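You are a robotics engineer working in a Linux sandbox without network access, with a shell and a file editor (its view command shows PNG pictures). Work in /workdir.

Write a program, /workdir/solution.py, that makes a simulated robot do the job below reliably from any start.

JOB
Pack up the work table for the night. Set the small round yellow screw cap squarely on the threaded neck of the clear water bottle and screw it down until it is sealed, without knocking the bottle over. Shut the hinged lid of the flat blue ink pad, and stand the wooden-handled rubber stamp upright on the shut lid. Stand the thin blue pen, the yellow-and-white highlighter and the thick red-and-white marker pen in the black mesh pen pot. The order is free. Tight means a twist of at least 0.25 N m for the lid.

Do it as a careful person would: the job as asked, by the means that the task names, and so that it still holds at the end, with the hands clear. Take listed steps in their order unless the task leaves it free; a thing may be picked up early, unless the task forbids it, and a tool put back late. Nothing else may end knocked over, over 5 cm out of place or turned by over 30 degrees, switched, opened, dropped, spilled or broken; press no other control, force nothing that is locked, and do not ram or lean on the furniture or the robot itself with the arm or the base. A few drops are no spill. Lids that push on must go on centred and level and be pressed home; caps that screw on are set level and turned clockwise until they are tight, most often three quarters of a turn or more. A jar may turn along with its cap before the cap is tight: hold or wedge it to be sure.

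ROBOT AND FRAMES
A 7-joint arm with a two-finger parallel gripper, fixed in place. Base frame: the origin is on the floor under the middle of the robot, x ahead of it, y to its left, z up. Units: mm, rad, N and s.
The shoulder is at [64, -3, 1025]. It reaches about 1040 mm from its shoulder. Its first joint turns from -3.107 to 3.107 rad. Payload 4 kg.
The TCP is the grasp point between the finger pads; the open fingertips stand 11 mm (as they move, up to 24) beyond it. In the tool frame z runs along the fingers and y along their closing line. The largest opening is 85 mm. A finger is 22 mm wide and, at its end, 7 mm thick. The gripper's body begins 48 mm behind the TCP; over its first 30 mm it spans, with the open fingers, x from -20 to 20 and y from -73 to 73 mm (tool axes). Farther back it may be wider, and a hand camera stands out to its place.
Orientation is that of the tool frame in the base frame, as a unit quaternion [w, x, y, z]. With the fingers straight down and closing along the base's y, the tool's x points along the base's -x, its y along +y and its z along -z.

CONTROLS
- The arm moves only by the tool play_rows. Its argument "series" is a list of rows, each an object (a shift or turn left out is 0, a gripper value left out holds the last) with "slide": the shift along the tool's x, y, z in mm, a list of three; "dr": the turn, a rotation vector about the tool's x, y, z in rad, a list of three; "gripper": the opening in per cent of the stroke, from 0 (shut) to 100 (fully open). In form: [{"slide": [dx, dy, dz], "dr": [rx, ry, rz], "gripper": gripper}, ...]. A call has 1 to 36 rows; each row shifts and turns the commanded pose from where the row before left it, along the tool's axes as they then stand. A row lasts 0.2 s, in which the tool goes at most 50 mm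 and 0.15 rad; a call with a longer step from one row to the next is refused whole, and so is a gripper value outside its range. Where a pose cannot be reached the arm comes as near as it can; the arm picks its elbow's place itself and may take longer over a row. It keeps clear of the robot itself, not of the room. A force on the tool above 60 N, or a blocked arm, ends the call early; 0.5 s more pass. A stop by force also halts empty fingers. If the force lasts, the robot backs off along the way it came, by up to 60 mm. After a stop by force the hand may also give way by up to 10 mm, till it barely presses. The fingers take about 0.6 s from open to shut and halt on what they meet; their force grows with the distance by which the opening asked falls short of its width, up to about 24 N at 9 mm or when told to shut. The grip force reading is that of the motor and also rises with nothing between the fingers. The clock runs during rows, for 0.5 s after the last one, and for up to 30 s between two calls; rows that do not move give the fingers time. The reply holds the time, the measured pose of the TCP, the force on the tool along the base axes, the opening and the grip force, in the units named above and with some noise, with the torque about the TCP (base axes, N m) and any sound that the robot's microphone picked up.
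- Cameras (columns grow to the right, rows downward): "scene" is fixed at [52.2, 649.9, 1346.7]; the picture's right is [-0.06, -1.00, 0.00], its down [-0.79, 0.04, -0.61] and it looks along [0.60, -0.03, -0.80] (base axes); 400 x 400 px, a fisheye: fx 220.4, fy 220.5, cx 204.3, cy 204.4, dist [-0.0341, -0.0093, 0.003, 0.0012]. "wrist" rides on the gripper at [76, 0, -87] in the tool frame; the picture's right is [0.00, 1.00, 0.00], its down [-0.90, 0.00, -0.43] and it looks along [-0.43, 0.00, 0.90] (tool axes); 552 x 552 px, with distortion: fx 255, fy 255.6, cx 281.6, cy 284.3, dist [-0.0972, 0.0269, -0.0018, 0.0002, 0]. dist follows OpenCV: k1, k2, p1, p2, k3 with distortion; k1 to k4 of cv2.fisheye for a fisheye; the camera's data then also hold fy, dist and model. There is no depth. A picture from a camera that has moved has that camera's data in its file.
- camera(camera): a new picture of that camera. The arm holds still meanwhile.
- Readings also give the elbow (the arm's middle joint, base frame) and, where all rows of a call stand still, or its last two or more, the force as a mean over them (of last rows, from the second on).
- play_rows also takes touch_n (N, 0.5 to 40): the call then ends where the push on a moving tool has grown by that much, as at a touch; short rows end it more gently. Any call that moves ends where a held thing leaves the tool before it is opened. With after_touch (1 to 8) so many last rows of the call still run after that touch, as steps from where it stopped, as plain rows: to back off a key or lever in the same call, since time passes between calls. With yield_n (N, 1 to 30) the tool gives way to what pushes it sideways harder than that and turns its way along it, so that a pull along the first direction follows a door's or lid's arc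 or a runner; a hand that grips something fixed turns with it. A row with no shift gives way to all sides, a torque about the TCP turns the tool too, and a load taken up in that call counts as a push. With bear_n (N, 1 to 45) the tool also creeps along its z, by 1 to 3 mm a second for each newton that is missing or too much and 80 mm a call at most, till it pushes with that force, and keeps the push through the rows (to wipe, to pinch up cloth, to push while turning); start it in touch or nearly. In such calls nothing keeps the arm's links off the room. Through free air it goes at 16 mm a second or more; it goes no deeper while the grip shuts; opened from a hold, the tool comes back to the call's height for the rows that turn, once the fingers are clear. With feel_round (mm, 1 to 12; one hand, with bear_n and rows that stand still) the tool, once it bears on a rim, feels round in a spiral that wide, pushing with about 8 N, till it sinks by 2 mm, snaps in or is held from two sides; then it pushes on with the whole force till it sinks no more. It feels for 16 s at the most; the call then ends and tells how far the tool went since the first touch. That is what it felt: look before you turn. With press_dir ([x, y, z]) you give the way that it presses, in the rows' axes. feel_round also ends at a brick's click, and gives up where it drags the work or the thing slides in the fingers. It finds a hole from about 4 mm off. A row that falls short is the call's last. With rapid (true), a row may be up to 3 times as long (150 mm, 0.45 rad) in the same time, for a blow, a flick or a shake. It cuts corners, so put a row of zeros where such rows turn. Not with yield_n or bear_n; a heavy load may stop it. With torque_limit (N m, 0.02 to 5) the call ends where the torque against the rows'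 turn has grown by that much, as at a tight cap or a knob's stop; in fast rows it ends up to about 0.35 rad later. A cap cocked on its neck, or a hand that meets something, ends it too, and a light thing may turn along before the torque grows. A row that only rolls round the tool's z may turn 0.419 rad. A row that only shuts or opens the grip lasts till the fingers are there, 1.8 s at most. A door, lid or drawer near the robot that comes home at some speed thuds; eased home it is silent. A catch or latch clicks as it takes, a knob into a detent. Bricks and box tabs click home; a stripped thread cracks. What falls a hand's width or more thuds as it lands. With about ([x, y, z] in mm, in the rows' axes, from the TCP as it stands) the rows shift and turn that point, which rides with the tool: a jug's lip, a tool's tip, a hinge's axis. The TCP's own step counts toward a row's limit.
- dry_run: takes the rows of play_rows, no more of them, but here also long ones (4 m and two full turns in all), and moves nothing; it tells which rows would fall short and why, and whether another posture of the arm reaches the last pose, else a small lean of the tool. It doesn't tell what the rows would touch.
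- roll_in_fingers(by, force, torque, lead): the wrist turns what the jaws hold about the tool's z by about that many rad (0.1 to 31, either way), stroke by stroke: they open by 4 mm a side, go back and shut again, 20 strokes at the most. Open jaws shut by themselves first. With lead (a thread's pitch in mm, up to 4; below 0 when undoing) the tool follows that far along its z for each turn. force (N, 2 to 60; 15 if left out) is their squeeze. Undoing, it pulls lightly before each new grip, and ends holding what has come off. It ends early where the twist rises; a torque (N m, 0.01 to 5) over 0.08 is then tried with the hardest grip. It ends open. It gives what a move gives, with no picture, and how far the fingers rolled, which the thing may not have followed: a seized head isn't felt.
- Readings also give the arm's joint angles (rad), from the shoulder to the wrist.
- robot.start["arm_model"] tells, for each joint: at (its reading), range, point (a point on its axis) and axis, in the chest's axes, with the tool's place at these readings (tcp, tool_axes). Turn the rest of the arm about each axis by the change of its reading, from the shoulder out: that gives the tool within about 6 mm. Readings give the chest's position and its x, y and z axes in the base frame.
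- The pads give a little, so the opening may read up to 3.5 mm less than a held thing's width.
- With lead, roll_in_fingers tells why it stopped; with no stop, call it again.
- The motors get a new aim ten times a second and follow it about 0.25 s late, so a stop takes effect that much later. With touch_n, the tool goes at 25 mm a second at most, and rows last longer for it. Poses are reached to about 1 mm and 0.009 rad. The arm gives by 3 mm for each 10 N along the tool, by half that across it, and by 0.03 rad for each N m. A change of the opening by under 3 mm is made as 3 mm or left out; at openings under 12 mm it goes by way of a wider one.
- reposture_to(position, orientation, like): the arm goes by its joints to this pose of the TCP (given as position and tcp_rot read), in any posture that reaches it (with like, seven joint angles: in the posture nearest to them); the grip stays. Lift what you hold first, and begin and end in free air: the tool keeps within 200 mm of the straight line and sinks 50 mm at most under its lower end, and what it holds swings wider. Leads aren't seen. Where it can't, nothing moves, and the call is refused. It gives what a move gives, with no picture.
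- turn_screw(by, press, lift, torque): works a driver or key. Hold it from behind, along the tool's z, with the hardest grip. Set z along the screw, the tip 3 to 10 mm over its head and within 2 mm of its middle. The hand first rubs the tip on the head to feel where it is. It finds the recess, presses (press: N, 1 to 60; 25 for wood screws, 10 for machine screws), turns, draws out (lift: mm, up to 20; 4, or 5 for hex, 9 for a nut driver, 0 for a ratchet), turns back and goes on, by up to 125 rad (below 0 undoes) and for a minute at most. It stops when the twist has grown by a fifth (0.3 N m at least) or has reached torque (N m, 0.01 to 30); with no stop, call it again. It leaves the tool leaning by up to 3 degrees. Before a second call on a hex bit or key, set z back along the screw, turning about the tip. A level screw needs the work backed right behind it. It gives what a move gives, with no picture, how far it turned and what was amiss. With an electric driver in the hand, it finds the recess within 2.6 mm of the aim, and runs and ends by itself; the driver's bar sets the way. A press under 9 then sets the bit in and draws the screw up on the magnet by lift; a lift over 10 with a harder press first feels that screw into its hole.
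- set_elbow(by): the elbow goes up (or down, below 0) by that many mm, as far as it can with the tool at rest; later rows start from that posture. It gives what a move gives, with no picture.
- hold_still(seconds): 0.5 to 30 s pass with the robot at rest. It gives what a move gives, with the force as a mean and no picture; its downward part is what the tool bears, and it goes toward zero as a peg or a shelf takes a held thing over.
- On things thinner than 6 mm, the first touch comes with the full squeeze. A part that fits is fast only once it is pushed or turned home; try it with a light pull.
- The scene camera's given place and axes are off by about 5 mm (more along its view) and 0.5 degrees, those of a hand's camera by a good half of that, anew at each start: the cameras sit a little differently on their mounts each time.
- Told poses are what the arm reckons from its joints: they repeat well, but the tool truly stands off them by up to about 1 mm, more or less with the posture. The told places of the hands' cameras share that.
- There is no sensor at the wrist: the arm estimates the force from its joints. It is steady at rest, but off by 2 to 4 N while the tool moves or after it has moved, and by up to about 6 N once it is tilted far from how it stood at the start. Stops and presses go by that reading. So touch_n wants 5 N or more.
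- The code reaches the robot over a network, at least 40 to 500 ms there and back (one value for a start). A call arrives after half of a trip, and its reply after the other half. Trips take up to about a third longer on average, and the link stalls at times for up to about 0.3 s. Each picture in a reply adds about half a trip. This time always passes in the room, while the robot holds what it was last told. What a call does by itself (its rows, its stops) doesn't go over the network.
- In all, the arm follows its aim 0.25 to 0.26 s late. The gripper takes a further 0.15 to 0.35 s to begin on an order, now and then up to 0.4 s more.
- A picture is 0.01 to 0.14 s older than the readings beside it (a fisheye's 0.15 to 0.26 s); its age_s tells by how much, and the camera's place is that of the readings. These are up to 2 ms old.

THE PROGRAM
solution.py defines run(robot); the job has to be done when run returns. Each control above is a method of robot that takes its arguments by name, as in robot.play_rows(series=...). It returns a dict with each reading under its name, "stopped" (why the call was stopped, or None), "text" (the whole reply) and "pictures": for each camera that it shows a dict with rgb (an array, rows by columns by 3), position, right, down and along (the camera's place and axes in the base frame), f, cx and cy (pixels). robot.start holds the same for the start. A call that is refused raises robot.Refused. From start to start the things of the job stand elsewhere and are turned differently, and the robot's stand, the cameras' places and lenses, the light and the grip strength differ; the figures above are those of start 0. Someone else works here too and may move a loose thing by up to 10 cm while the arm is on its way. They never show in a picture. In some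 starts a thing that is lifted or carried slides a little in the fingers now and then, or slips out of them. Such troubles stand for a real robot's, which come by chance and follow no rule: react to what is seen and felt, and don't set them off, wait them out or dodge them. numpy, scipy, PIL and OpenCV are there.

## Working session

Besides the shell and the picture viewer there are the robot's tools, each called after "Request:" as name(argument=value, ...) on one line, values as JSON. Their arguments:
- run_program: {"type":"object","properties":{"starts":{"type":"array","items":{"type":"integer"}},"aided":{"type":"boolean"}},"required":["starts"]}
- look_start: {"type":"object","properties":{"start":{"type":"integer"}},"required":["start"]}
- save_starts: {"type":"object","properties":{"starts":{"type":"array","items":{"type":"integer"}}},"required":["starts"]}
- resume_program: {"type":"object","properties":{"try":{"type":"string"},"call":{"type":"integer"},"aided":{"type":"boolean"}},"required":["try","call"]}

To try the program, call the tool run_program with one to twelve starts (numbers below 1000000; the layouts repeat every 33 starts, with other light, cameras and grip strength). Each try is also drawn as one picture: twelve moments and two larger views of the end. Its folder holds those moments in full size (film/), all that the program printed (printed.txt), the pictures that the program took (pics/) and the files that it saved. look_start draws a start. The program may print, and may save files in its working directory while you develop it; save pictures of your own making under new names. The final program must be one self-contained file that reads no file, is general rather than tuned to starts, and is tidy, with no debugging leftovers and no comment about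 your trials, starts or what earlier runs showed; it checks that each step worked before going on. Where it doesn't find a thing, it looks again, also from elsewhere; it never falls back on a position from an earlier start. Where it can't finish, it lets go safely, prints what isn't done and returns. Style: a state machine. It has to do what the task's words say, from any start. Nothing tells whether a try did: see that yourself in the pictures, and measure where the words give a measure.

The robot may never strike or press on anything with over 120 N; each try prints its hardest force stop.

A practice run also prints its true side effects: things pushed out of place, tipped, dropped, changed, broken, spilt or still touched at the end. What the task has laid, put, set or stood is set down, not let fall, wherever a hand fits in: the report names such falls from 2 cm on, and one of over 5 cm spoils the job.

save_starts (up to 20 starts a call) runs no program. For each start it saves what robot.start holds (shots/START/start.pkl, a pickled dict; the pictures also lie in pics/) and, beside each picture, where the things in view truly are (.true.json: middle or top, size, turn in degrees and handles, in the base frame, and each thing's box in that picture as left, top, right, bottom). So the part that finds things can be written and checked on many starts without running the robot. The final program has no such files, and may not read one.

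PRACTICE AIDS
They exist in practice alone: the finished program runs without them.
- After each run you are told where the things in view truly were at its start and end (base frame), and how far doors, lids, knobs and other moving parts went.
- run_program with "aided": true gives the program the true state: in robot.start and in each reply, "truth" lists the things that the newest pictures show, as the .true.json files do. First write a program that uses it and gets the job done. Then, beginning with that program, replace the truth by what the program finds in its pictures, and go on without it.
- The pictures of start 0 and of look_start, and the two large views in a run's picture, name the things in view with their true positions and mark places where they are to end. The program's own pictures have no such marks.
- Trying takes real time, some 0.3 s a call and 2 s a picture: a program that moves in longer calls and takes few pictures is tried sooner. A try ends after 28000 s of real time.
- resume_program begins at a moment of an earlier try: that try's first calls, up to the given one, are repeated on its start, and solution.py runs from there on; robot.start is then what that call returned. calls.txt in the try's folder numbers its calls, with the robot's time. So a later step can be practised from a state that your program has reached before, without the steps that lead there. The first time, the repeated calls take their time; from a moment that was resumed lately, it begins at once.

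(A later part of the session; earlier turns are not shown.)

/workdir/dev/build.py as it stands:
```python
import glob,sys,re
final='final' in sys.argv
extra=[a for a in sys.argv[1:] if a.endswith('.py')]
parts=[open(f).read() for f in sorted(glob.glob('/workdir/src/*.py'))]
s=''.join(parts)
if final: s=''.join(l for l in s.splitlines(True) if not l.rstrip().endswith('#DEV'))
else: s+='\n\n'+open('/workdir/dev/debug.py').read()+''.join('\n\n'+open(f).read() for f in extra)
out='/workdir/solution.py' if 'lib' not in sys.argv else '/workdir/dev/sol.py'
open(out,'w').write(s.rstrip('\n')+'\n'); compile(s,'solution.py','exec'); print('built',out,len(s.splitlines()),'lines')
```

View /workdir/pics/m.png

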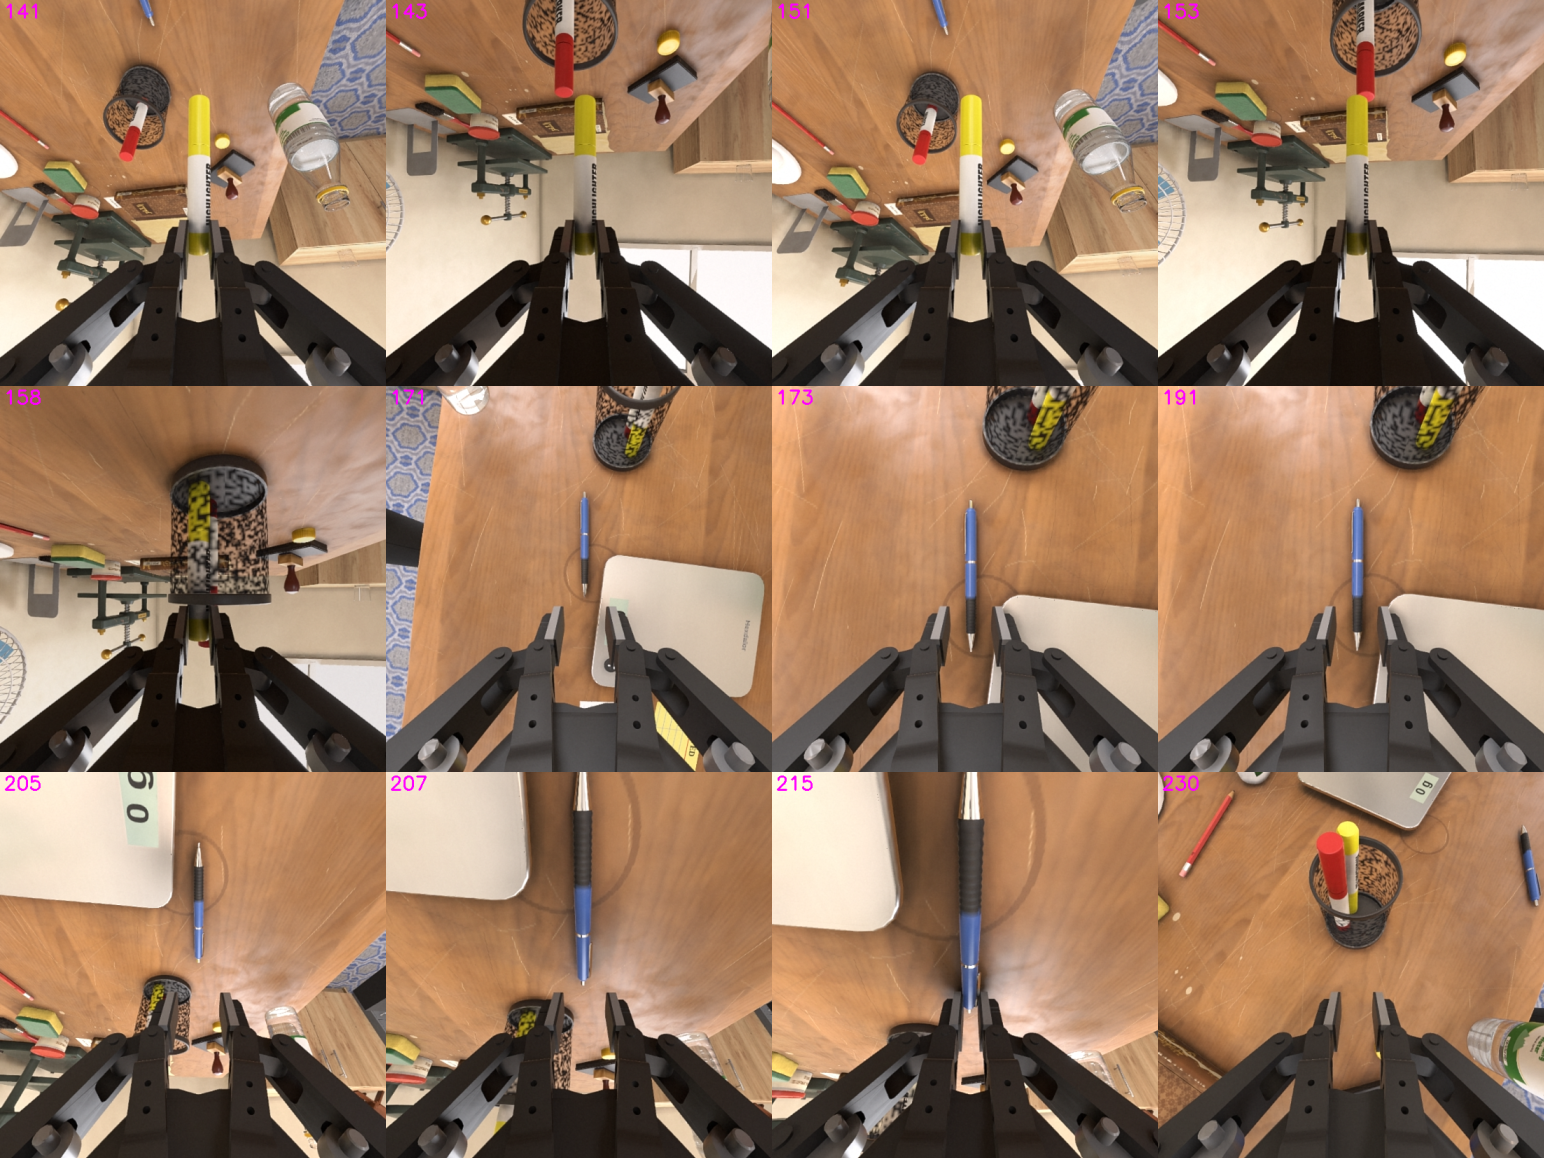

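```bash
cd /workdir && grep -n "def rel_yaw" -A12 dev/debug.py; for s in 328 320 321 322; do echo "== $s"; awk '{print $1,$2,$4}' runs/065_start$s/calls.txt | awk '{printf "%s:%s:%s ", $1,$2,substr($3,1,4)} END{print ""}' | tr ' ' '\n' | awk '/hold/&&!f{f=NR} {a[NR]=$0} END{for(i=f-2;i<f+45;i++) printf "%s ", a[i]; print ""}' | fold -w 220; done
```

```text
62:def rel_yaw(job):
63-    if not DEV.get("rel"): return ""
64-    take_truth(job.scene.robot.camera(camera="scene")); take_truth(job.scene.robot.camera(camera="wrist"))
65-    b, c = DEV["truth"].get("water bottle"), DEV["truth"].get("lid")
66-    if not b or not c: return ""
67-    return "rel %d bottle %s yaw %d tilt %s cap %s tilt %s %s" % ((c["yaw"] - b["yaw"]) % 360, b["centre"][:2], b["yaw"], b.get("tilt"), c["centre"], c.get("tilt"), [n for n in ("water bottle", "lid") if n not in DEV["fresh"]])
== 328
179:324.0:came 180:324.9:play 181:326.0:hold 182:326.0:came 183:330.0:play 184:331.1:hold 185:331.2:came 186:335.1:play 187:336.1:hold 188:336.2:came 189:337.3:play 190:337.4:came 191:338.6:play 192:341.7:play 193:342.9:
play 194:343.9:play 195:344.6:play 196:345.4:play 197:347.6:play 198:348.8:play 199:349.6:play 200:350.4:play 201:351.2:play 202:352.0:play 203:354.1:play 204:355.3:play 205:356.1:play 206:360.1:play 207:363.5:play 208:3
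64.7:play 209:366.5:play 210:368.1:play 211:374.6:repo 212:374.6:came 213:375.6:play 214:376.6:hold 215:376.7:came 216:380.7:play 217:381.8:hold 218:381.8:came 219:385.7:play 220:386.8:hold 221:386.8:came 222:388.1:play 
223:391.3:play 224:392.1:play 225:393.1:hold 
== 320
200:386.7:came 201:387.7:play 202:388.9:hold 203:389.1:came 204:393.2:play 205:394.4:hold 206:394.6:came 207:398.6:play 208:399.9:hold 209:400.1:came 210:401.3:play 211:401.5:came 212:403.1:play 213:405.8:play 214:407.1:
play 215:408.2:play 216:411.4:play 217:419.4:play 218:423.3:play 219:425.2:play 220:427.1:play 221:429.0:play 222:430.6:repo 223:430.9:came 224:431.9:play 225:433.1:hold 226:433.3:came 227:437.3:play 228:438.5:hold 229:4
38.7:came 230:442.8:play 231:444.0:hold 232:444.2:came 233:445.6:play 234:448.7:play 235:449.6:play 236:450.5:play 237:451.8:hold 238:455.0:play 239:460.1:play 240:461.0:play 241:461.9:play 242:462.8:play 243:463.7:play 
244:464.6:play 245:466.9:play 246:468.4:play 
== 321
185:330.8:came 186:331.7:play 187:332.7:hold 188:332.8:came 189:336.6:play 190:337.7:hold 191:337.8:came 192:341.6:play 193:342.7:hold 194:342.7:came 195:343.8:play 196:343.8:came 197:345.1:play 198:347.4:play 199:348.6:
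play 200:349.6:play 201:350.3:play 202:351.1:play 203:351.9:play 204:354.9:play 205:362.8:play 206:366.6:play 207:368.0:play 208:369.7:play 209:371.1:play 210:372.4:repo 211:372.5:came 212:373.3:play 213:374.4:hold 214:3
74.5:came 215:378.3:play 216:379.4:hold 217:379.4:came 218:383.3:play 219:384.3:hold 220:384.4:came 221:385.6:play 222:388.6:play 223:389.3:play 224:390.1:play 225:391.2:hold 226:394.1:play 227:399.1:play 228:399.9:play 
229:400.6:play 230:401.4:play 231:402.2:play 
== 322
180:339.1:came 181:340.1:play 182:341.2:hold 183:341.3:came 184:345.2:play 185:346.3:hold 186:346.4:came 187:350.3:play 188:351.4:hold 189:351.4:came 190:352.7:play 191:352.8:came 192:354.0:play 193:356.4:play 194:357.6:
play 195:358.6:play 196:360.6:play 197:361.8:play 198:362.6:play 199:363.3:play 200:364.1:play 201:364.9:play 202:366.9:play 203:368.1:play 204:368.8:play 205:370.8:play 206:372.0:play 207:372.8:play 208:373.6:play 209:3
75.8:play 210:377.0:play 211:377.8:play 212:379.8:play 213:381.0:play 214:381.9:play 215:384.1:play 216:385.3:play 217:386.1:play 218:388.3:play 219:389.5:play 220:390.3:play 221:392.3:play 222:393.5:play 223:394.3:play 
224:395.1:play 225:395.9:play 226:396.7:play 
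```

```bash
cd /workdir && cat > dev/rel.py <<'EOF'
def run(robot):
    seen = {}
    for reply in (robot.start, robot.camera(camera="scene"), robot.camera(camera="wrist")):
        for t in reply.get("truth", []):
            seen[t["name"]] = t
    for n in ("water bottle", "lid"):
        print(n, {k: v for k, v in seen.get(n, {}).items() if k in ("centre", "yaw", "tilt", "middle", "turn")})
EOF
cp dev/rel.py solution.py; grep -n "def take_truth" -A10 dev/debug.py; awk '{print $1,$2,$4}' runs/065_start322/calls.txt | awk '{printf "%s:%s:%s ", $1,$2,substr($3,1,4)} END{print ""}' | tr ' ' '\n' | sed -n 222,250p | tr '\n' ' '; grep -n "def likeliest_seat" -A25 src/80_job.py
```

```text
12:def take_truth(reply):
13-    tr = reply.get("truth")
14-    if tr:
15-        DEV["fresh"] = {t["name"]: t for t in tr}
16-        for n, t in DEV["fresh"].items():
17-            o = DEV["truth"].get(n)
18-            if o and n in MINE and n != DEV["held"] and "centre" in t and not n.endswith(" cap") and n != "ink pad lid" and np.linalg.norm(np.subtract(o["centre"], t["centre"])) > 8: say("MOVED", n, o["centre"], "->", t["centre"], o.get("yaw"), t.get("yaw"), t.get("tilt"))
19-        DEV["truth"].update(DEV["fresh"])
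20-def say(*a):
21-    if DEV["quiet"]: return
22-    def f(v):
222:393.5:play 223:394.3:play 224:395.1:play 225:395.9:play 226:396.7:play 227:398.9:play 228:400.1:play 229:400.9:play 230:403.1:play 231:404.3:play 232:405.1:play 233:405.9:play 234:406.6:play 235:408.7:play 236:409.9:play 237:410.6:play 238:413.8:play 239:421.6:play 240:425.4:play 241:426.7:play 242:428.5:play 243:430.1:play 244:432.0:repo 245:432.1:came 246:433.0:play 247:434.1:hold 248:434.1:came 249:438.0:play 250:439.1:hold 142:def likeliest_seat(misses, doubt):
143-    """Where to try the cap next, from where it should sit, after it met the rim at these offsets.
144-
145-    If it has not slid in the fingers as supposed, it should sit at the offset doubt.
146-    """
147-    step, clearance = 0.2, 0.8
148-    offsets = np.dstack(np.meshgrid(*[np.arange(-5.0, 5.1, step)] * 2, [0.0]))
149-
150-    def distances(offset):
151-        return np.linalg.norm((offsets - offset)[..., :2], axis=2)
152-
153-    belief = np.exp(-distances(0.0)) + 0.4 * bool(misses) * np.exp(-distances(doubt))
154-    for miss in misses:
155-        belief *= 1.0 - 0.9 * np.exp(-(distances(miss) / clearance) ** 4)
156-    return offsets.reshape(-1, 3)[np.argmax(gaussian_filter(belief, 0.55 / step))]
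157-
158-
159-def palm_ways(scene):
160-    """Press on the cap with the palm, flat or, at arm's length, with its edge; then turn."""
161-    top, plans = scene.place(BOTTLE, SEALED_TOP), []
162-    tilts_and_spans = ((0.0, 2.0), (0.0, 0.9), (0.3, 0.9), (0.45, 0.9), (0.6, 0.9))
163-    for heading, (tilt, span) in itertools.product(HEADINGS, tilts_and_spans):
164-        if DEV.get("tilt", tilt) != tilt: continue  #DEV
165-        point = PALM - (PALM_HALF_WIDTH * (tilt > 0.0), 0.0, 0.0)
166-        poses = stroke(Pose.putting(point, top, aimed(heading, tilt)), top, span)
167-        plans.append(Plan([*looks_at_neck(top, poses[0].R), poses[0].raised(15.0), *poses],
```

Request:
resume_program(try="065_start328", call=206, aided=true)

```text
start 328: the program ran to its end; ended at 361 s after 2 calls; force stops 0; side effects: water/cap is still touched; picture: runs/066_start328/film.png
truly, at the start (base frame, mm): water bottle middle [794.0, 243.0, 886.0], turned -92.0 degrees; ink pad lid middle [469.0, 426.0, 822.0], turned to 110.0 degrees (shut 0.0, open 180.0); rubber stamp middle [634.0, 276.0, 817.0], turned -173.0 degrees; ink pad middle [522.0, 423.0, 786.0], turned 86.0 degrees; pen middle [684.0, 95.0, 785.0], turned 90.0 degrees; pen pot middle [793.0, 112.0, 829.0], turned 168.0 degrees; highlighter middle [590.0, -47.0, 788.0], turned 0.0 degrees; marker pen middle [491.0, -101.0, 789.0], turned 0.0 degrees; marker pen cap middle [492.0, -49.0, 789.0], turned 0.0 degrees; highlighter cap middle [591.0, 0.0, 788.0], turned 0.0 degrees; kitchen scale tare button middle [694.0, -175.0, 799.0], slid to -0.0 (shut 0.0, open 2.0)
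truly, at the end (base frame, mm): water bottle middle [793.0, 241.0, 887.0], turned -93.0 degrees; ink pad lid middle [523.0, 424.0, 794.0], turned to -0.0 degrees (shut 0.0, open 180.0); rubber stamp middle [521.0, 425.0, 833.0], turned -13.0 degrees; ink pad middle [523.0, 424.0, 786.0], turned 87.0 degrees; pen middle [804.0, 118.0, 843.0], turned -86.0 degrees; pen pot middle [793.0, 112.0, 829.0], turned 168.0 degrees; lid middle [793.0, 241.0, 994.0], turned -8.0 degrees; sponge middle [975.0, 285.0, 796.0]; poetry book cover middle [780.0, 466.0, 811.0], turned to -0.0 degrees (shut 0.0, open 180.0); book middle [780.0, 462.0, 795.0], turned -90.0 degrees; pencil middle [965.0, 110.0, 784.0], turned -81.0 degrees; paste tub lid middle [1015.0, 420.0, 826.0], turned -90.0 degrees; book label middle [932.0, 450.0, 780.0], turned -90.0 degrees; desk fan vanes middle [1123.0, 150.0, 1045.0], turned to -0.0 degrees (shut 0.0, open 180.0); paste tub middle [1015.0, 420.0, 804.0], turned -90.0 degrees; desk fan speed dial middle [1095.0, 150.0, 827.0], turned to 0.0 degrees (shut 0.0, open 120.0)
truly, parts that move: ink pad lid turns from 0 (shut) to 180 (open) degrees: 110 at the start, -0 to 110 on the way, -0 at the end; kitchen scale tare button slides from 0 (shut) to 2 (open) mm: -0 at the start, -0 to -0 on the way, -0 at the end; left table drawer slides from 0 (shut) to 330 (open) mm: 0 at the start, 0 to 0 on the way, 0 at the end; poetry book cover turns from 0 (shut) to 180 (open) degrees: -0 at the start, -0 to -0 on the way, -0 at the end; middle table drawer slides from 0 (shut) to 330 (open) mm: 0 at the start, 0 to 0 on the way, 0 at the end; desk fan vanes turns from 0 (shut) to 180 (open) degrees: -0 at the start, -0 to -0 on the way, -0 at the end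; desk fan speed dial turns from 0 (shut) to 120 (open) degrees: 0 at the start, 0 to 0 on the way, 0 at the end
water bottle {'centre': [793.0, 241.0, 887.0], 'yaw': -93.0, 'tilt': 0}
lid {'centre': [793.0, 241.0, 994.0], 'yaw': -8.0, 'tilt': 7}
```

Request:
resume_program(try="065_start328", call=212, aided=true)

```text
start 328: the program ran to its end; ended at 376 s after 2 calls; force stops 0; side effects: none; picture: runs/067_start328/film.png
truly, at the start (base frame, mm): water bottle middle [794.0, 243.0, 886.0], turned -92.0 degrees; ink pad lid middle [469.0, 426.0, 822.0], turned to 110.0 degrees (shut 0.0, open 180.0); rubber stamp middle [634.0, 276.0, 817.0], turned -173.0 degrees; ink pad middle [522.0, 423.0, 786.0], turned 86.0 degrees; pen middle [684.0, 95.0, 785.0], turned 90.0 degrees; pen pot middle [793.0, 112.0, 829.0], turned 168.0 degrees; highlighter middle [590.0, -47.0, 788.0], turned 0.0 degrees; marker pen middle [491.0, -101.0, 789.0], turned 0.0 degrees; marker pen cap middle [492.0, -49.0, 789.0], turned 0.0 degrees; highlighter cap middle [591.0, 0.0, 788.0], turned 0.0 degrees; kitchen scale tare button middle [694.0, -175.0, 799.0], slid to -0.0 (shut 0.0, open 2.0)
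truly, at the end (base frame, mm): water bottle middle [793.0, 241.0, 886.0], turned -93.0 degrees; ink pad lid middle [523.0, 424.0, 794.0], turned to -0.0 degrees (shut 0.0, open 180.0); rubber stamp middle [521.0, 425.0, 833.0], turned -13.0 degrees; ink pad middle [523.0, 424.0, 786.0], turned 87.0 degrees; pen middle [804.0, 118.0, 843.0], turned -86.0 degrees; pen pot middle [793.0, 112.0, 829.0], turned 168.0 degrees; highlighter middle [777.0, 105.0, 838.0], turned 37.0 degrees; marker pen middle [781.0, 123.0, 842.0], turned 39.0 degrees; lid middle [793.0, 241.0, 993.0], turned -49.0 degrees; marker pen cap middle [762.0, 119.0, 891.0], turned 39.0 degrees; highlighter cap middle [777.0, 105.0, 885.0], turned 37.0 degrees; sponge middle [975.0, 285.0, 796.0]; pencil middle [965.0, 110.0, 784.0], turned -81.0 degrees; poetry book cover middle [780.0, 466.0, 811.0], turned to -0.0 degrees (shut 0.0, open 180.0); desk fan vanes middle [1123.0, 150.0, 1045.0], turned to -0.0 degrees (shut 0.0, open 180.0); book middle [780.0, 462.0, 795.0], turned -90.0 degrees
truly, parts that move: ink pad lid turns from 0 (shut) to 180 (open) degrees: 110 at the start, -0 to 110 on the way, -0 at the end; kitchen scale tare button slides from 0 (shut) to 2 (open) mm: -0 at the start, -0 to -0 on the way, -0 at the end; poetry book cover turns from 0 (shut) to 180 (open) degrees: -0 at the start, -0 to -0 on the way, -0 at the end; desk fan vanes turns from 0 (shut) to 180 (open) degrees: -0 at the start, -0 to -0 on the way, -0 at the end; desk fan speed dial turns from 0 (shut) to 120 (open) degrees: 0 at the start, 0 to 0 on the way, 0 at the end
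water bottle {'centre': [793.0, 241.0, 886.0], 'yaw': -93.0, 'tilt': 0}
lid {'centre': [793.0, 241.0, 993.0], 'yaw': -49.0, 'tilt': 0}
```

Request:
resume_program(try="065_start328", call=358, aided=true)

```text
start 328: the program ran to its end; ended at 613 s after 2 calls; force stops 0; side effects: none; picture: runs/068_start328/film.png
truly, at the start (base frame, mm): water bottle middle [794.0, 243.0, 886.0], turned -92.0 degrees; ink pad lid middle [469.0, 426.0, 822.0], turned to 110.0 degrees (shut 0.0, open 180.0); rubber stamp middle [634.0, 276.0, 817.0], turned -173.0 degrees; ink pad middle [522.0, 423.0, 786.0], turned 86.0 degrees; pen middle [684.0, 95.0, 785.0], turned 90.0 degrees; pen pot middle [793.0, 112.0, 829.0], turned 168.0 degrees; highlighter middle [590.0, -47.0, 788.0], turned 0.0 degrees; marker pen middle [491.0, -101.0, 789.0], turned 0.0 degrees; marker pen cap middle [492.0, -49.0, 789.0], turned 0.0 degrees; highlighter cap middle [591.0, 0.0, 788.0], turned 0.0 degrees; kitchen scale tare button middle [694.0, -175.0, 799.0], slid to -0.0 (shut 0.0, open 2.0)
truly, at the end (base frame, mm): water bottle middle [785.0, 238.0, 886.0], turned 133.0 degrees; ink pad lid middle [523.0, 424.0, 794.0], turned to -0.0 degrees (shut 0.0, open 180.0); rubber stamp middle [521.0, 425.0, 833.0], turned -13.0 degrees; ink pad middle [523.0, 424.0, 786.0], turned 87.0 degrees; pen pot middle [793.0, 112.0, 829.0], turned 168.0 degrees; left table drawer middle [598.0, 545.0, 657.0], slid to 0.0 (shut 0.0, open 330.0); poetry book cover middle [780.0, 466.0, 811.0], turned to -0.0 degrees (shut 0.0, open 180.0); book middle [780.0, 462.0, 795.0], turned -90.0 degrees
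truly, parts that move: ink pad lid turns from 0 (shut) to 180 (open) degrees: 110 at the start, -0 to 110 on the way, -0 at the end; kitchen scale tare button slides from 0 (shut) to 2 (open) mm: -0 at the start, -0 to -0 on the way, -0 at the end; poetry book cover turns from 0 (shut) to 180 (open) degrees: -0 at the start, -0 to -0 on the way, -0 at the end; desk fan vanes turns from 0 (shut) to 180 (open) degrees: -0 at the start, -0 to -0 on the way, -0 at the end; left table drawer slides from 0 (shut) to 330 (open) mm: 0 at the start, 0 to 0 on the way, 0 at the end
water bottle {'centre': [785.0, 238.0, 886.0], 'yaw': 133.0, 'tilt': 0}
lid {}
```

Request:
resume_program(try="065_start322", call=195, aided=true)

```text
start 322: the program ran to its end; ended at 359 s after 2 calls; force stops 0; side effects: water/cap is still touched; picture: runs/069_start322/film.png
truly, at the start (base frame, mm): water bottle middle [540.0, 187.0, 886.0], turned -117.0 degrees; ink pad lid middle [316.0, 677.0, 822.0], turned to 110.0 degrees (shut 0.0, open 180.0); rubber stamp middle [781.0, 247.0, 817.0], turned 19.0 degrees; ink pad middle [356.0, 641.0, 786.0], turned 48.0 degrees; pen middle [360.0, 206.0, 785.0], turned -41.0 degrees; pen pot middle [641.0, 308.0, 829.0], turned -81.0 degrees; highlighter middle [491.0, 3.0, 788.0], turned 0.0 degrees; marker pen middle [391.0, -51.0, 789.0], turned 0.0 degrees; lid middle [460.0, 300.0, 786.0], turned -90.0 degrees; highlighter cap middle [491.0, 50.0, 788.0], turned 0.0 degrees; marker pen cap middle [392.0, 1.0, 789.0], turned 0.0 degrees
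truly, at the end (base frame, mm): water bottle middle [540.0, 187.0, 886.0], turned -117.0 degrees; ink pad lid middle [356.0, 641.0, 794.0], turned to -0.0 degrees (shut 0.0, open 180.0); rubber stamp middle [354.0, 641.0, 833.0], turned 98.0 degrees; pen middle [630.0, 309.0, 844.0], turned 86.0 degrees; pen pot middle [638.0, 304.0, 829.0], turned -79.0 degrees; highlighter middle [654.0, 302.0, 849.0], turned 10.0 degrees; marker pen middle [633.0, 289.0, 842.0], turned -53.0 degrees; lid middle [541.0, 186.0, 1004.0], turned -81.0 degrees; marker pen cap middle [612.0, 286.0, 889.0], turned -53.0 degrees; highlighter cap middle [641.0, 315.0, 806.0], turned 10.0 degrees; spray bottle trigger middle [867.0, 34.0, 1005.0], turned to -0.0 degrees (shut 0.0, open 20.0); kitchen scale middle [680.0, -70.0, 789.0], turned -90.0 degrees; middle table drawer middle [498.0, 75.0, 657.0], slid to 0.0 (shut 0.0, open 330.0); kitchen scale tare button middle [594.0, -125.0, 799.0], slid to -0.0 (shut 0.0, open 2.0); pencil middle [865.0, 160.0, 784.0], turned -81.0 degrees; spray bottle middle [880.0, 0.0, 915.0], turned -70.0 degrees
truly, parts that move: ink pad lid turns from 0 (shut) to 180 (open) degrees: 110 at the start, -0 to 110 on the way, -0 at the end; spray bottle trigger turns from 0 (shut) to 20 (open) degrees: -0 at the start, -0 to -0 on the way, -0 at the end; poetry book cover turns from 0 (shut) to 180 (open) degrees: -0 at the start, -0 to -0 on the way, -0 at the end; desk fan vanes turns from 0 (shut) to 180 (open) degrees: -0 at the start, -0 to -0 on the way, -0 at the end; kitchen scale tare button slides from 0 (shut) to 2 (open) mm: -0 at the start, -0 to -0 on the way, -0 at the end; left table drawer slides from 0 (shut) to 330 (open) mm: 0 at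 the start, 0 to 0 on the way, 0 at the end; desk fan speed dial turns from 0 (shut) to 120 (open) degrees: 0 at the start, 0 to 0 on the way, 0 at the end; middle table drawer slides from 0 (shut) to 330 (open) mm: 0 at the start, 0 to 0 on the way, 0 at the end
water bottle {'centre': [540.0, 187.0, 886.0], 'yaw': -117.0, 'tilt': 0}
lid {'centre': [541.0, 186.0, 1004.0], 'yaw': -81.0, 'tilt': 0}
```

Request:
resume_program(try="065_start322", call=238, aided=true)

```text
start 322: the program ran to its end; ended at 414 s after 2 calls; force stops 0; side effects: water/cap is still touched; picture: runs/070_start322/film.png
truly, at the start (base frame, mm): water bottle middle [540.0, 187.0, 886.0], turned -117.0 degrees; ink pad lid middle [316.0, 677.0, 822.0], turned to 110.0 degrees (shut 0.0, open 180.0); rubber stamp middle [781.0, 247.0, 817.0], turned 19.0 degrees; ink pad middle [356.0, 641.0, 786.0], turned 48.0 degrees; pen middle [360.0, 206.0, 785.0], turned -41.0 degrees; pen pot middle [641.0, 308.0, 829.0], turned -81.0 degrees; highlighter middle [491.0, 3.0, 788.0], turned 0.0 degrees; marker pen middle [391.0, -51.0, 789.0], turned 0.0 degrees; lid middle [460.0, 300.0, 786.0], turned -90.0 degrees; highlighter cap middle [491.0, 50.0, 788.0], turned 0.0 degrees; marker pen cap middle [392.0, 1.0, 789.0], turned 0.0 degrees
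truly, at the end (base frame, mm): water bottle middle [541.0, 186.0, 887.0], turned -117.0 degrees; ink pad lid middle [356.0, 641.0, 794.0], turned to -0.0 degrees (shut 0.0, open 180.0); rubber stamp middle [354.0, 641.0, 833.0], turned 98.0 degrees; pen middle [630.0, 309.0, 844.0], turned 86.0 degrees; pen pot middle [638.0, 304.0, 829.0], turned -79.0 degrees; highlighter middle [654.0, 302.0, 849.0], turned 10.0 degrees; marker pen middle [633.0, 289.0, 842.0], turned -53.0 degrees; lid middle [541.0, 187.0, 993.0], turned -81.0 degrees; marker pen cap middle [612.0, 286.0, 889.0], turned -53.0 degrees; highlighter cap middle [641.0, 315.0, 806.0], turned 10.0 degrees; spray bottle trigger middle [867.0, 34.0, 1005.0], turned to -0.0 degrees (shut 0.0, open 20.0); kitchen scale middle [680.0, -70.0, 789.0], turned -90.0 degrees; middle table drawer middle [498.0, 75.0, 657.0], slid to 0.0 (shut 0.0, open 330.0); kitchen scale tare button middle [594.0, -125.0, 799.0], slid to -0.0 (shut 0.0, open 2.0); pencil middle [865.0, 160.0, 784.0], turned -81.0 degrees; poetry book cover middle [680.0, 516.0, 811.0], turned to -0.0 degrees (shut 0.0, open 180.0)
truly, parts that move: ink pad lid turns from 0 (shut) to 180 (open) degrees: 110 at the start, -0 to 110 on the way, -0 at the end; spray bottle trigger turns from 0 (shut) to 20 (open) degrees: -0 at the start, -0 to -0 on the way, -0 at the end; middle table drawer slides from 0 (shut) to 330 (open) mm: 0 at the start, 0 to 0 on the way, 0 at the end; kitchen scale tare button slides from 0 (shut) to 2 (open) mm: -0 at the start, -0 to -0 on the way, -0 at the end; poetry book cover turns from 0 (shut) to 180 (open) degrees: -0 at the start, -0 to -0 on the way, -0 at the end
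water bottle {'centre': [541.0, 186.0, 887.0], 'yaw': -117.0, 'tilt': 0}
lid {'centre': [541.0, 187.0, 993.0], 'yaw': -81.0, 'tilt': 0}
```

```bash
cd /workdir && wc -l solution.py && cp bak/final_065.py solution.py && python3 dev/build.py final && cmp solution.py bak/final_065.py && echo "solution.py == final_065" && ls runs | tail -8
sed -n 1,141p src/80_job.py
```

```text
7 solution.py
built /workdir/solution.py 2095 lines
solution.py == final_065
065_start321
065_start322
065_start328
066_start328
067_start328
068_start328
069_start322
070_start322
# ---------------------------------------------------------------------------- ways to handle the things

PEN_GRIPS = (114.0, 102.0, 85.0, 65.0, 45.0, 25.0)
FLIP_TILT = 0.95
NUDGES = (75.0, 30.0)


def grasps(seen):
    """Ways to grip a loose thing as it rests: each a cost, and poses of the hand that all hold it alike."""
    form, origin, axis = seen.form, seen.pose.p, seen.pose.R[:, 2]
    tip = fingertip(form.width)
    if form is STAMP:
        for tilt in (0.0, 0.25, 0.45, 0.65, 0.85, -0.4):
            yield 3.0 * abs(tilt), [Pose.putting((0.0, 0.0, 6.0), origin, aimed(heading, tilt)) for heading in HEADINGS]
    elif form in (CAP, OPEN_CAP):
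        for tilt in (0.0, 0.25, 0.4, 0.55, 0.7, FLIP_TILT, -0.3, -0.55):
            inset = FINGER_HALF_WIDTH * max(1.0 - abs(tilt) / 0.7, 0.1)
            point = ((inset - FINGER_HALF_WIDTH) * np.sign(tilt), 0.0, tip)
            place = at_height(origin, seen.support + 1.5 + inset * math.sin(abs(tilt)))
            yield 8.0 * abs(tilt) + 4.0 * (tilt < 0.0), [Pose.putting(point, place, aimed(heading, tilt))
                                                         for heading in HEADINGS]
    elif form is CAP_ON_EDGE:
        for side, tilt in itertools.product((1.0, -1.0), (FLIP_TILT, 0.0, 0.45, -0.45)):
            point = (6.0, 0.0, tip) if tilt == FLIP_TILT else (0.0, 0.0, tip - 8.0)
            yield 4.0 - 3.0 * side - tilt, [Pose.putting(point, origin - 2.0 * side * axis,
                                                         aimed(bearing(-side * axis), tilt))]
    elif form in PENS:
        for grip, end, tilt in itertools.product(PEN_GRIPS, (-1.0, 1.0), (0.0, 0.3, 0.45, 0.6, 0.85, -0.4)):
            if end * axis[2] < 0.4:
                cost = (PEN_GRIPS[0] - grip) / 6.0 + 0.5 * ((end > 0) != (form is THIN_PEN)) + 3.0 * abs(tilt - 0.45)
                place = origin + (form.radius - grip) * end * axis - (form.rest - 1.0) * UP
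                yield cost, [Pose.putting((-FINGER_HALF_WIDTH * np.sign(tilt), 0.0, tip), place,
                                          aimed(bearing(end * axis), tilt))]
    else:
        for side, tilt in itertools.product((1.0, -1.0), (-0.65, -0.45, -0.25, 0.0, 0.45, 0.65, 0.85, 1.0)):
            depth = (form.rest - 1.5 - FINGER_HALF_WIDTH * abs(math.sin(tilt))) / math.cos(tilt)
            yield 2.0 * abs(tilt + 0.6 if side > 0 else tilt - 0.85) + (side < 0), [
                Pose.putting((0.0, 0.0, tip - depth), origin, aimed(bearing(side * axis), tilt))]


def pick_path(grasp):
    return [grasp.backed(110.0), grasp.raised(28.0), grasp, grasp.raised(30.0), grasp.raised(30.0).backed(60.0)]


def centring_paths(grasp, cap):
    """Paths that first grip the cap at right angles to the grasp that lifts it, leaning alike or from above."""
    above = Pose.putting((0.0, 0.0, fingertip(CAP.width)), cap - 5.0 * UP, aimed(bearing(grasp.R[:, 0])))
    for along, side in itertools.product((grasp, above), (-1.0, 1.0)):
        across, half = (along.swung(side * share * math.pi * UP, cap) for share in (0.5, 0.25))
        yield [*pick_path(across)[:3], half, along, *pick_path(grasp)[2:]]


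def stroke(middle, about, span):
    """The poses of one clockwise stroke about an upright axis, with middle halfway through."""
    return [middle.swung(-angle * UP, about) for angle in np.linspace(-span / 2, span / 2, 3 + int(span / 0.7))]


def looks_at_neck(neck, R):
    """Three poses over the neck that differ by quarter turns about the hand's axis; the last has orientation R."""
    look = Pose.putting((0.0, 0.0, 92.0), neck, R)
    return [look.swung(share * math.pi * R[:, 2], look.p) for share in (1.0, 0.5, 0.0)]


def lid_ways(scene):
    """Come down behind the lid with shut fingers, and follow it round its hinge; press a fallen lid in its middle."""
    seen = scene.known[PAD]
    opened, lever = (seen.lid, 58.0) if seen.form is PAD and seen.lid > 0.3 else (0.0, LID_REACH / 2)
    tip = box((-FINGER_HALF_WIDTH, FINGER_HALF_WIDTH), (-7.5, 7.5), (fingertip(0.0) - 12.0, fingertip(0.0)))
    back = seen.pose.carrying(lid_pose(min(opened, math.pi / 2))).R[:, 2]
    plans, angles = [], np.linspace(opened, 0.0, 2 + int(3.0 * opened))
    for quarter, tilt in itertools.product(np.arange(0.0, 4.0, 0.5), (0.0, -0.25, 0.25, -0.5, 0.5, 0.7)):
        heading = seen.heading + quarter * math.pi / 2
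        R, arc = aimed(heading, tilt), []
        for angle in angles:
            lid = seen.pose.carrying(lid_pose(angle))
            pose = Pose.putting((0.0, 0.0, fingertip(0.0)), lid.to_base((0.0, -lever, 0.0)), R)
            arc.append(pose.shifted((LID_THICKNESS - lid.to_tool(pose.to_base(tip))[:, 2].min()) * lid.R[:, 2]))
        over_lid = max(R[:, 2] @ back, 0.0)
        behind = arc[0].shifted((16.0 + 25.0 * over_lid) * back)
        look = Pose.putting(HAND_CAMERA, seen.pose.p + 250.0 * UP - 150.0 * math.tan(tilt) * level(heading), R)
        cost = 2.0 * abs(tilt) + 4.0 * over_lid + quarter % 1.0 + 1.2 * max(level(heading) @ back, 0.0)
        plans.append(Plan([look, behind.raised(45.0), behind, *arc], cost, angles))
    return plans


def stamp_ways(scene, hold):
    """Look at the pad past the stamp, then come down on its middle."""
    plans, tilt = [], np.clip(hold.numbers[2], -0.3, 0.3)
    for heading in HEADINGS:
        stand = hold.setting(scene.place(PAD, PAD_HEIGHT + STAMP.rest), heading)
        camera = scene.place(PAD) - 290.0 * aimed(heading, tilt + 0.1)[:, 2]
        look = Pose.putting(HAND_CAMERA, camera, aimed(heading, tilt))
        above = stand.raised(30.0)
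        plans.append(Plan([look, look.towards(above, 0.5), above, stand, stand.backed(70.0)]))
    return plans


def pen_standing(scene, hold, heading):
    """The hand's pose with the pen on the middle of the pot's floor, and how far the fingers are then too low."""
    middle = hold.setting(scene.place(POT, POT_FLOOR + hold.form.radius), heading, (0.0, math.pi))
    return middle, max(scene.table + POT_RIM + 4.0 - lowest_tip(middle, hold.form.width), 0.0)


def pen_ways(scene, hold):
    """Lower the pen into a free part of the pot, the fingers staying above its rim; fill it from the far side."""
    fingers, plans = np.vstack([finger_balls(hold.form.width + opened) for opened in (0.0, 12.0)]), []
    spots = np.array([share * (POT_INSIDE - hold.form.width / 2 - 9.0) * level(angle)
                      for share in (0.5, 1.0) for angle in HEADINGS])

    def crowding(balls, scale):
        gaps = np.linalg.norm((spots[:, None] + balls[:, :3])[..., None, :2] - scene.in_pot, axis=3) - balls[:, 3:]
        return np.exp(-gaps.min(axis=(1, 2), initial=40.0) / scale)

    for heading in HEADINGS:
        middle, short = pen_standing(scene, hold, heading)
        if short > 12.0:
            return []
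        hand = np.column_stack([middle.to_base(fingers[:, :3]) - scene.place(POT), fingers[:, 3]])
        costs = (6.0 * crowding(np.array([(0.0, 0.0, 0.0, hold.form.width / 2)]), 4.0)
                 + 3.0 * crowding(hand[hand[:, 2] - hand[:, 3] < PEN_TOPS], 4.0) - 0.02 * spots @ middle.R[:, 2])
        spot = spots[np.argmin(costs)]
        stand = middle.shifted(spot + short * UP)
        above = stand.raised(150.0)
        for side in (-1.0, 1.0):
            look = above.swung(-math.copysign(0.55, above.R[2, 0]) * above.R[:, 1], above.p)
            look = look.shifted(75.0 * side * above.R[:, 1])
            plans.append(Plan([look, above, stand.raised(75.0), stand, stand.backed(60.0)],
                              min(costs.min(), 10.0), (heading, spot)))
    return plans


def cap_ways(scene, hold):
    """Look at the neck from two sides, then come down on it and turn as far as the arm can."""
    seat, plans = scene.place(BOTTLE, CAP_SEAT + CAP.rest), []
    for heading, span in itertools.product(HEADINGS, (3.8, 1.8, 0.8)):
        poses = stroke(hold.setting(seat, heading), seat, span)
        plans.append(Plan([*looks_at_neck(scene.place(BOTTLE, BOTTLE.rest), poses[0].R), poses[0].raised(25.0), *poses],
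                          1.0 / span, span))
    return plans
```

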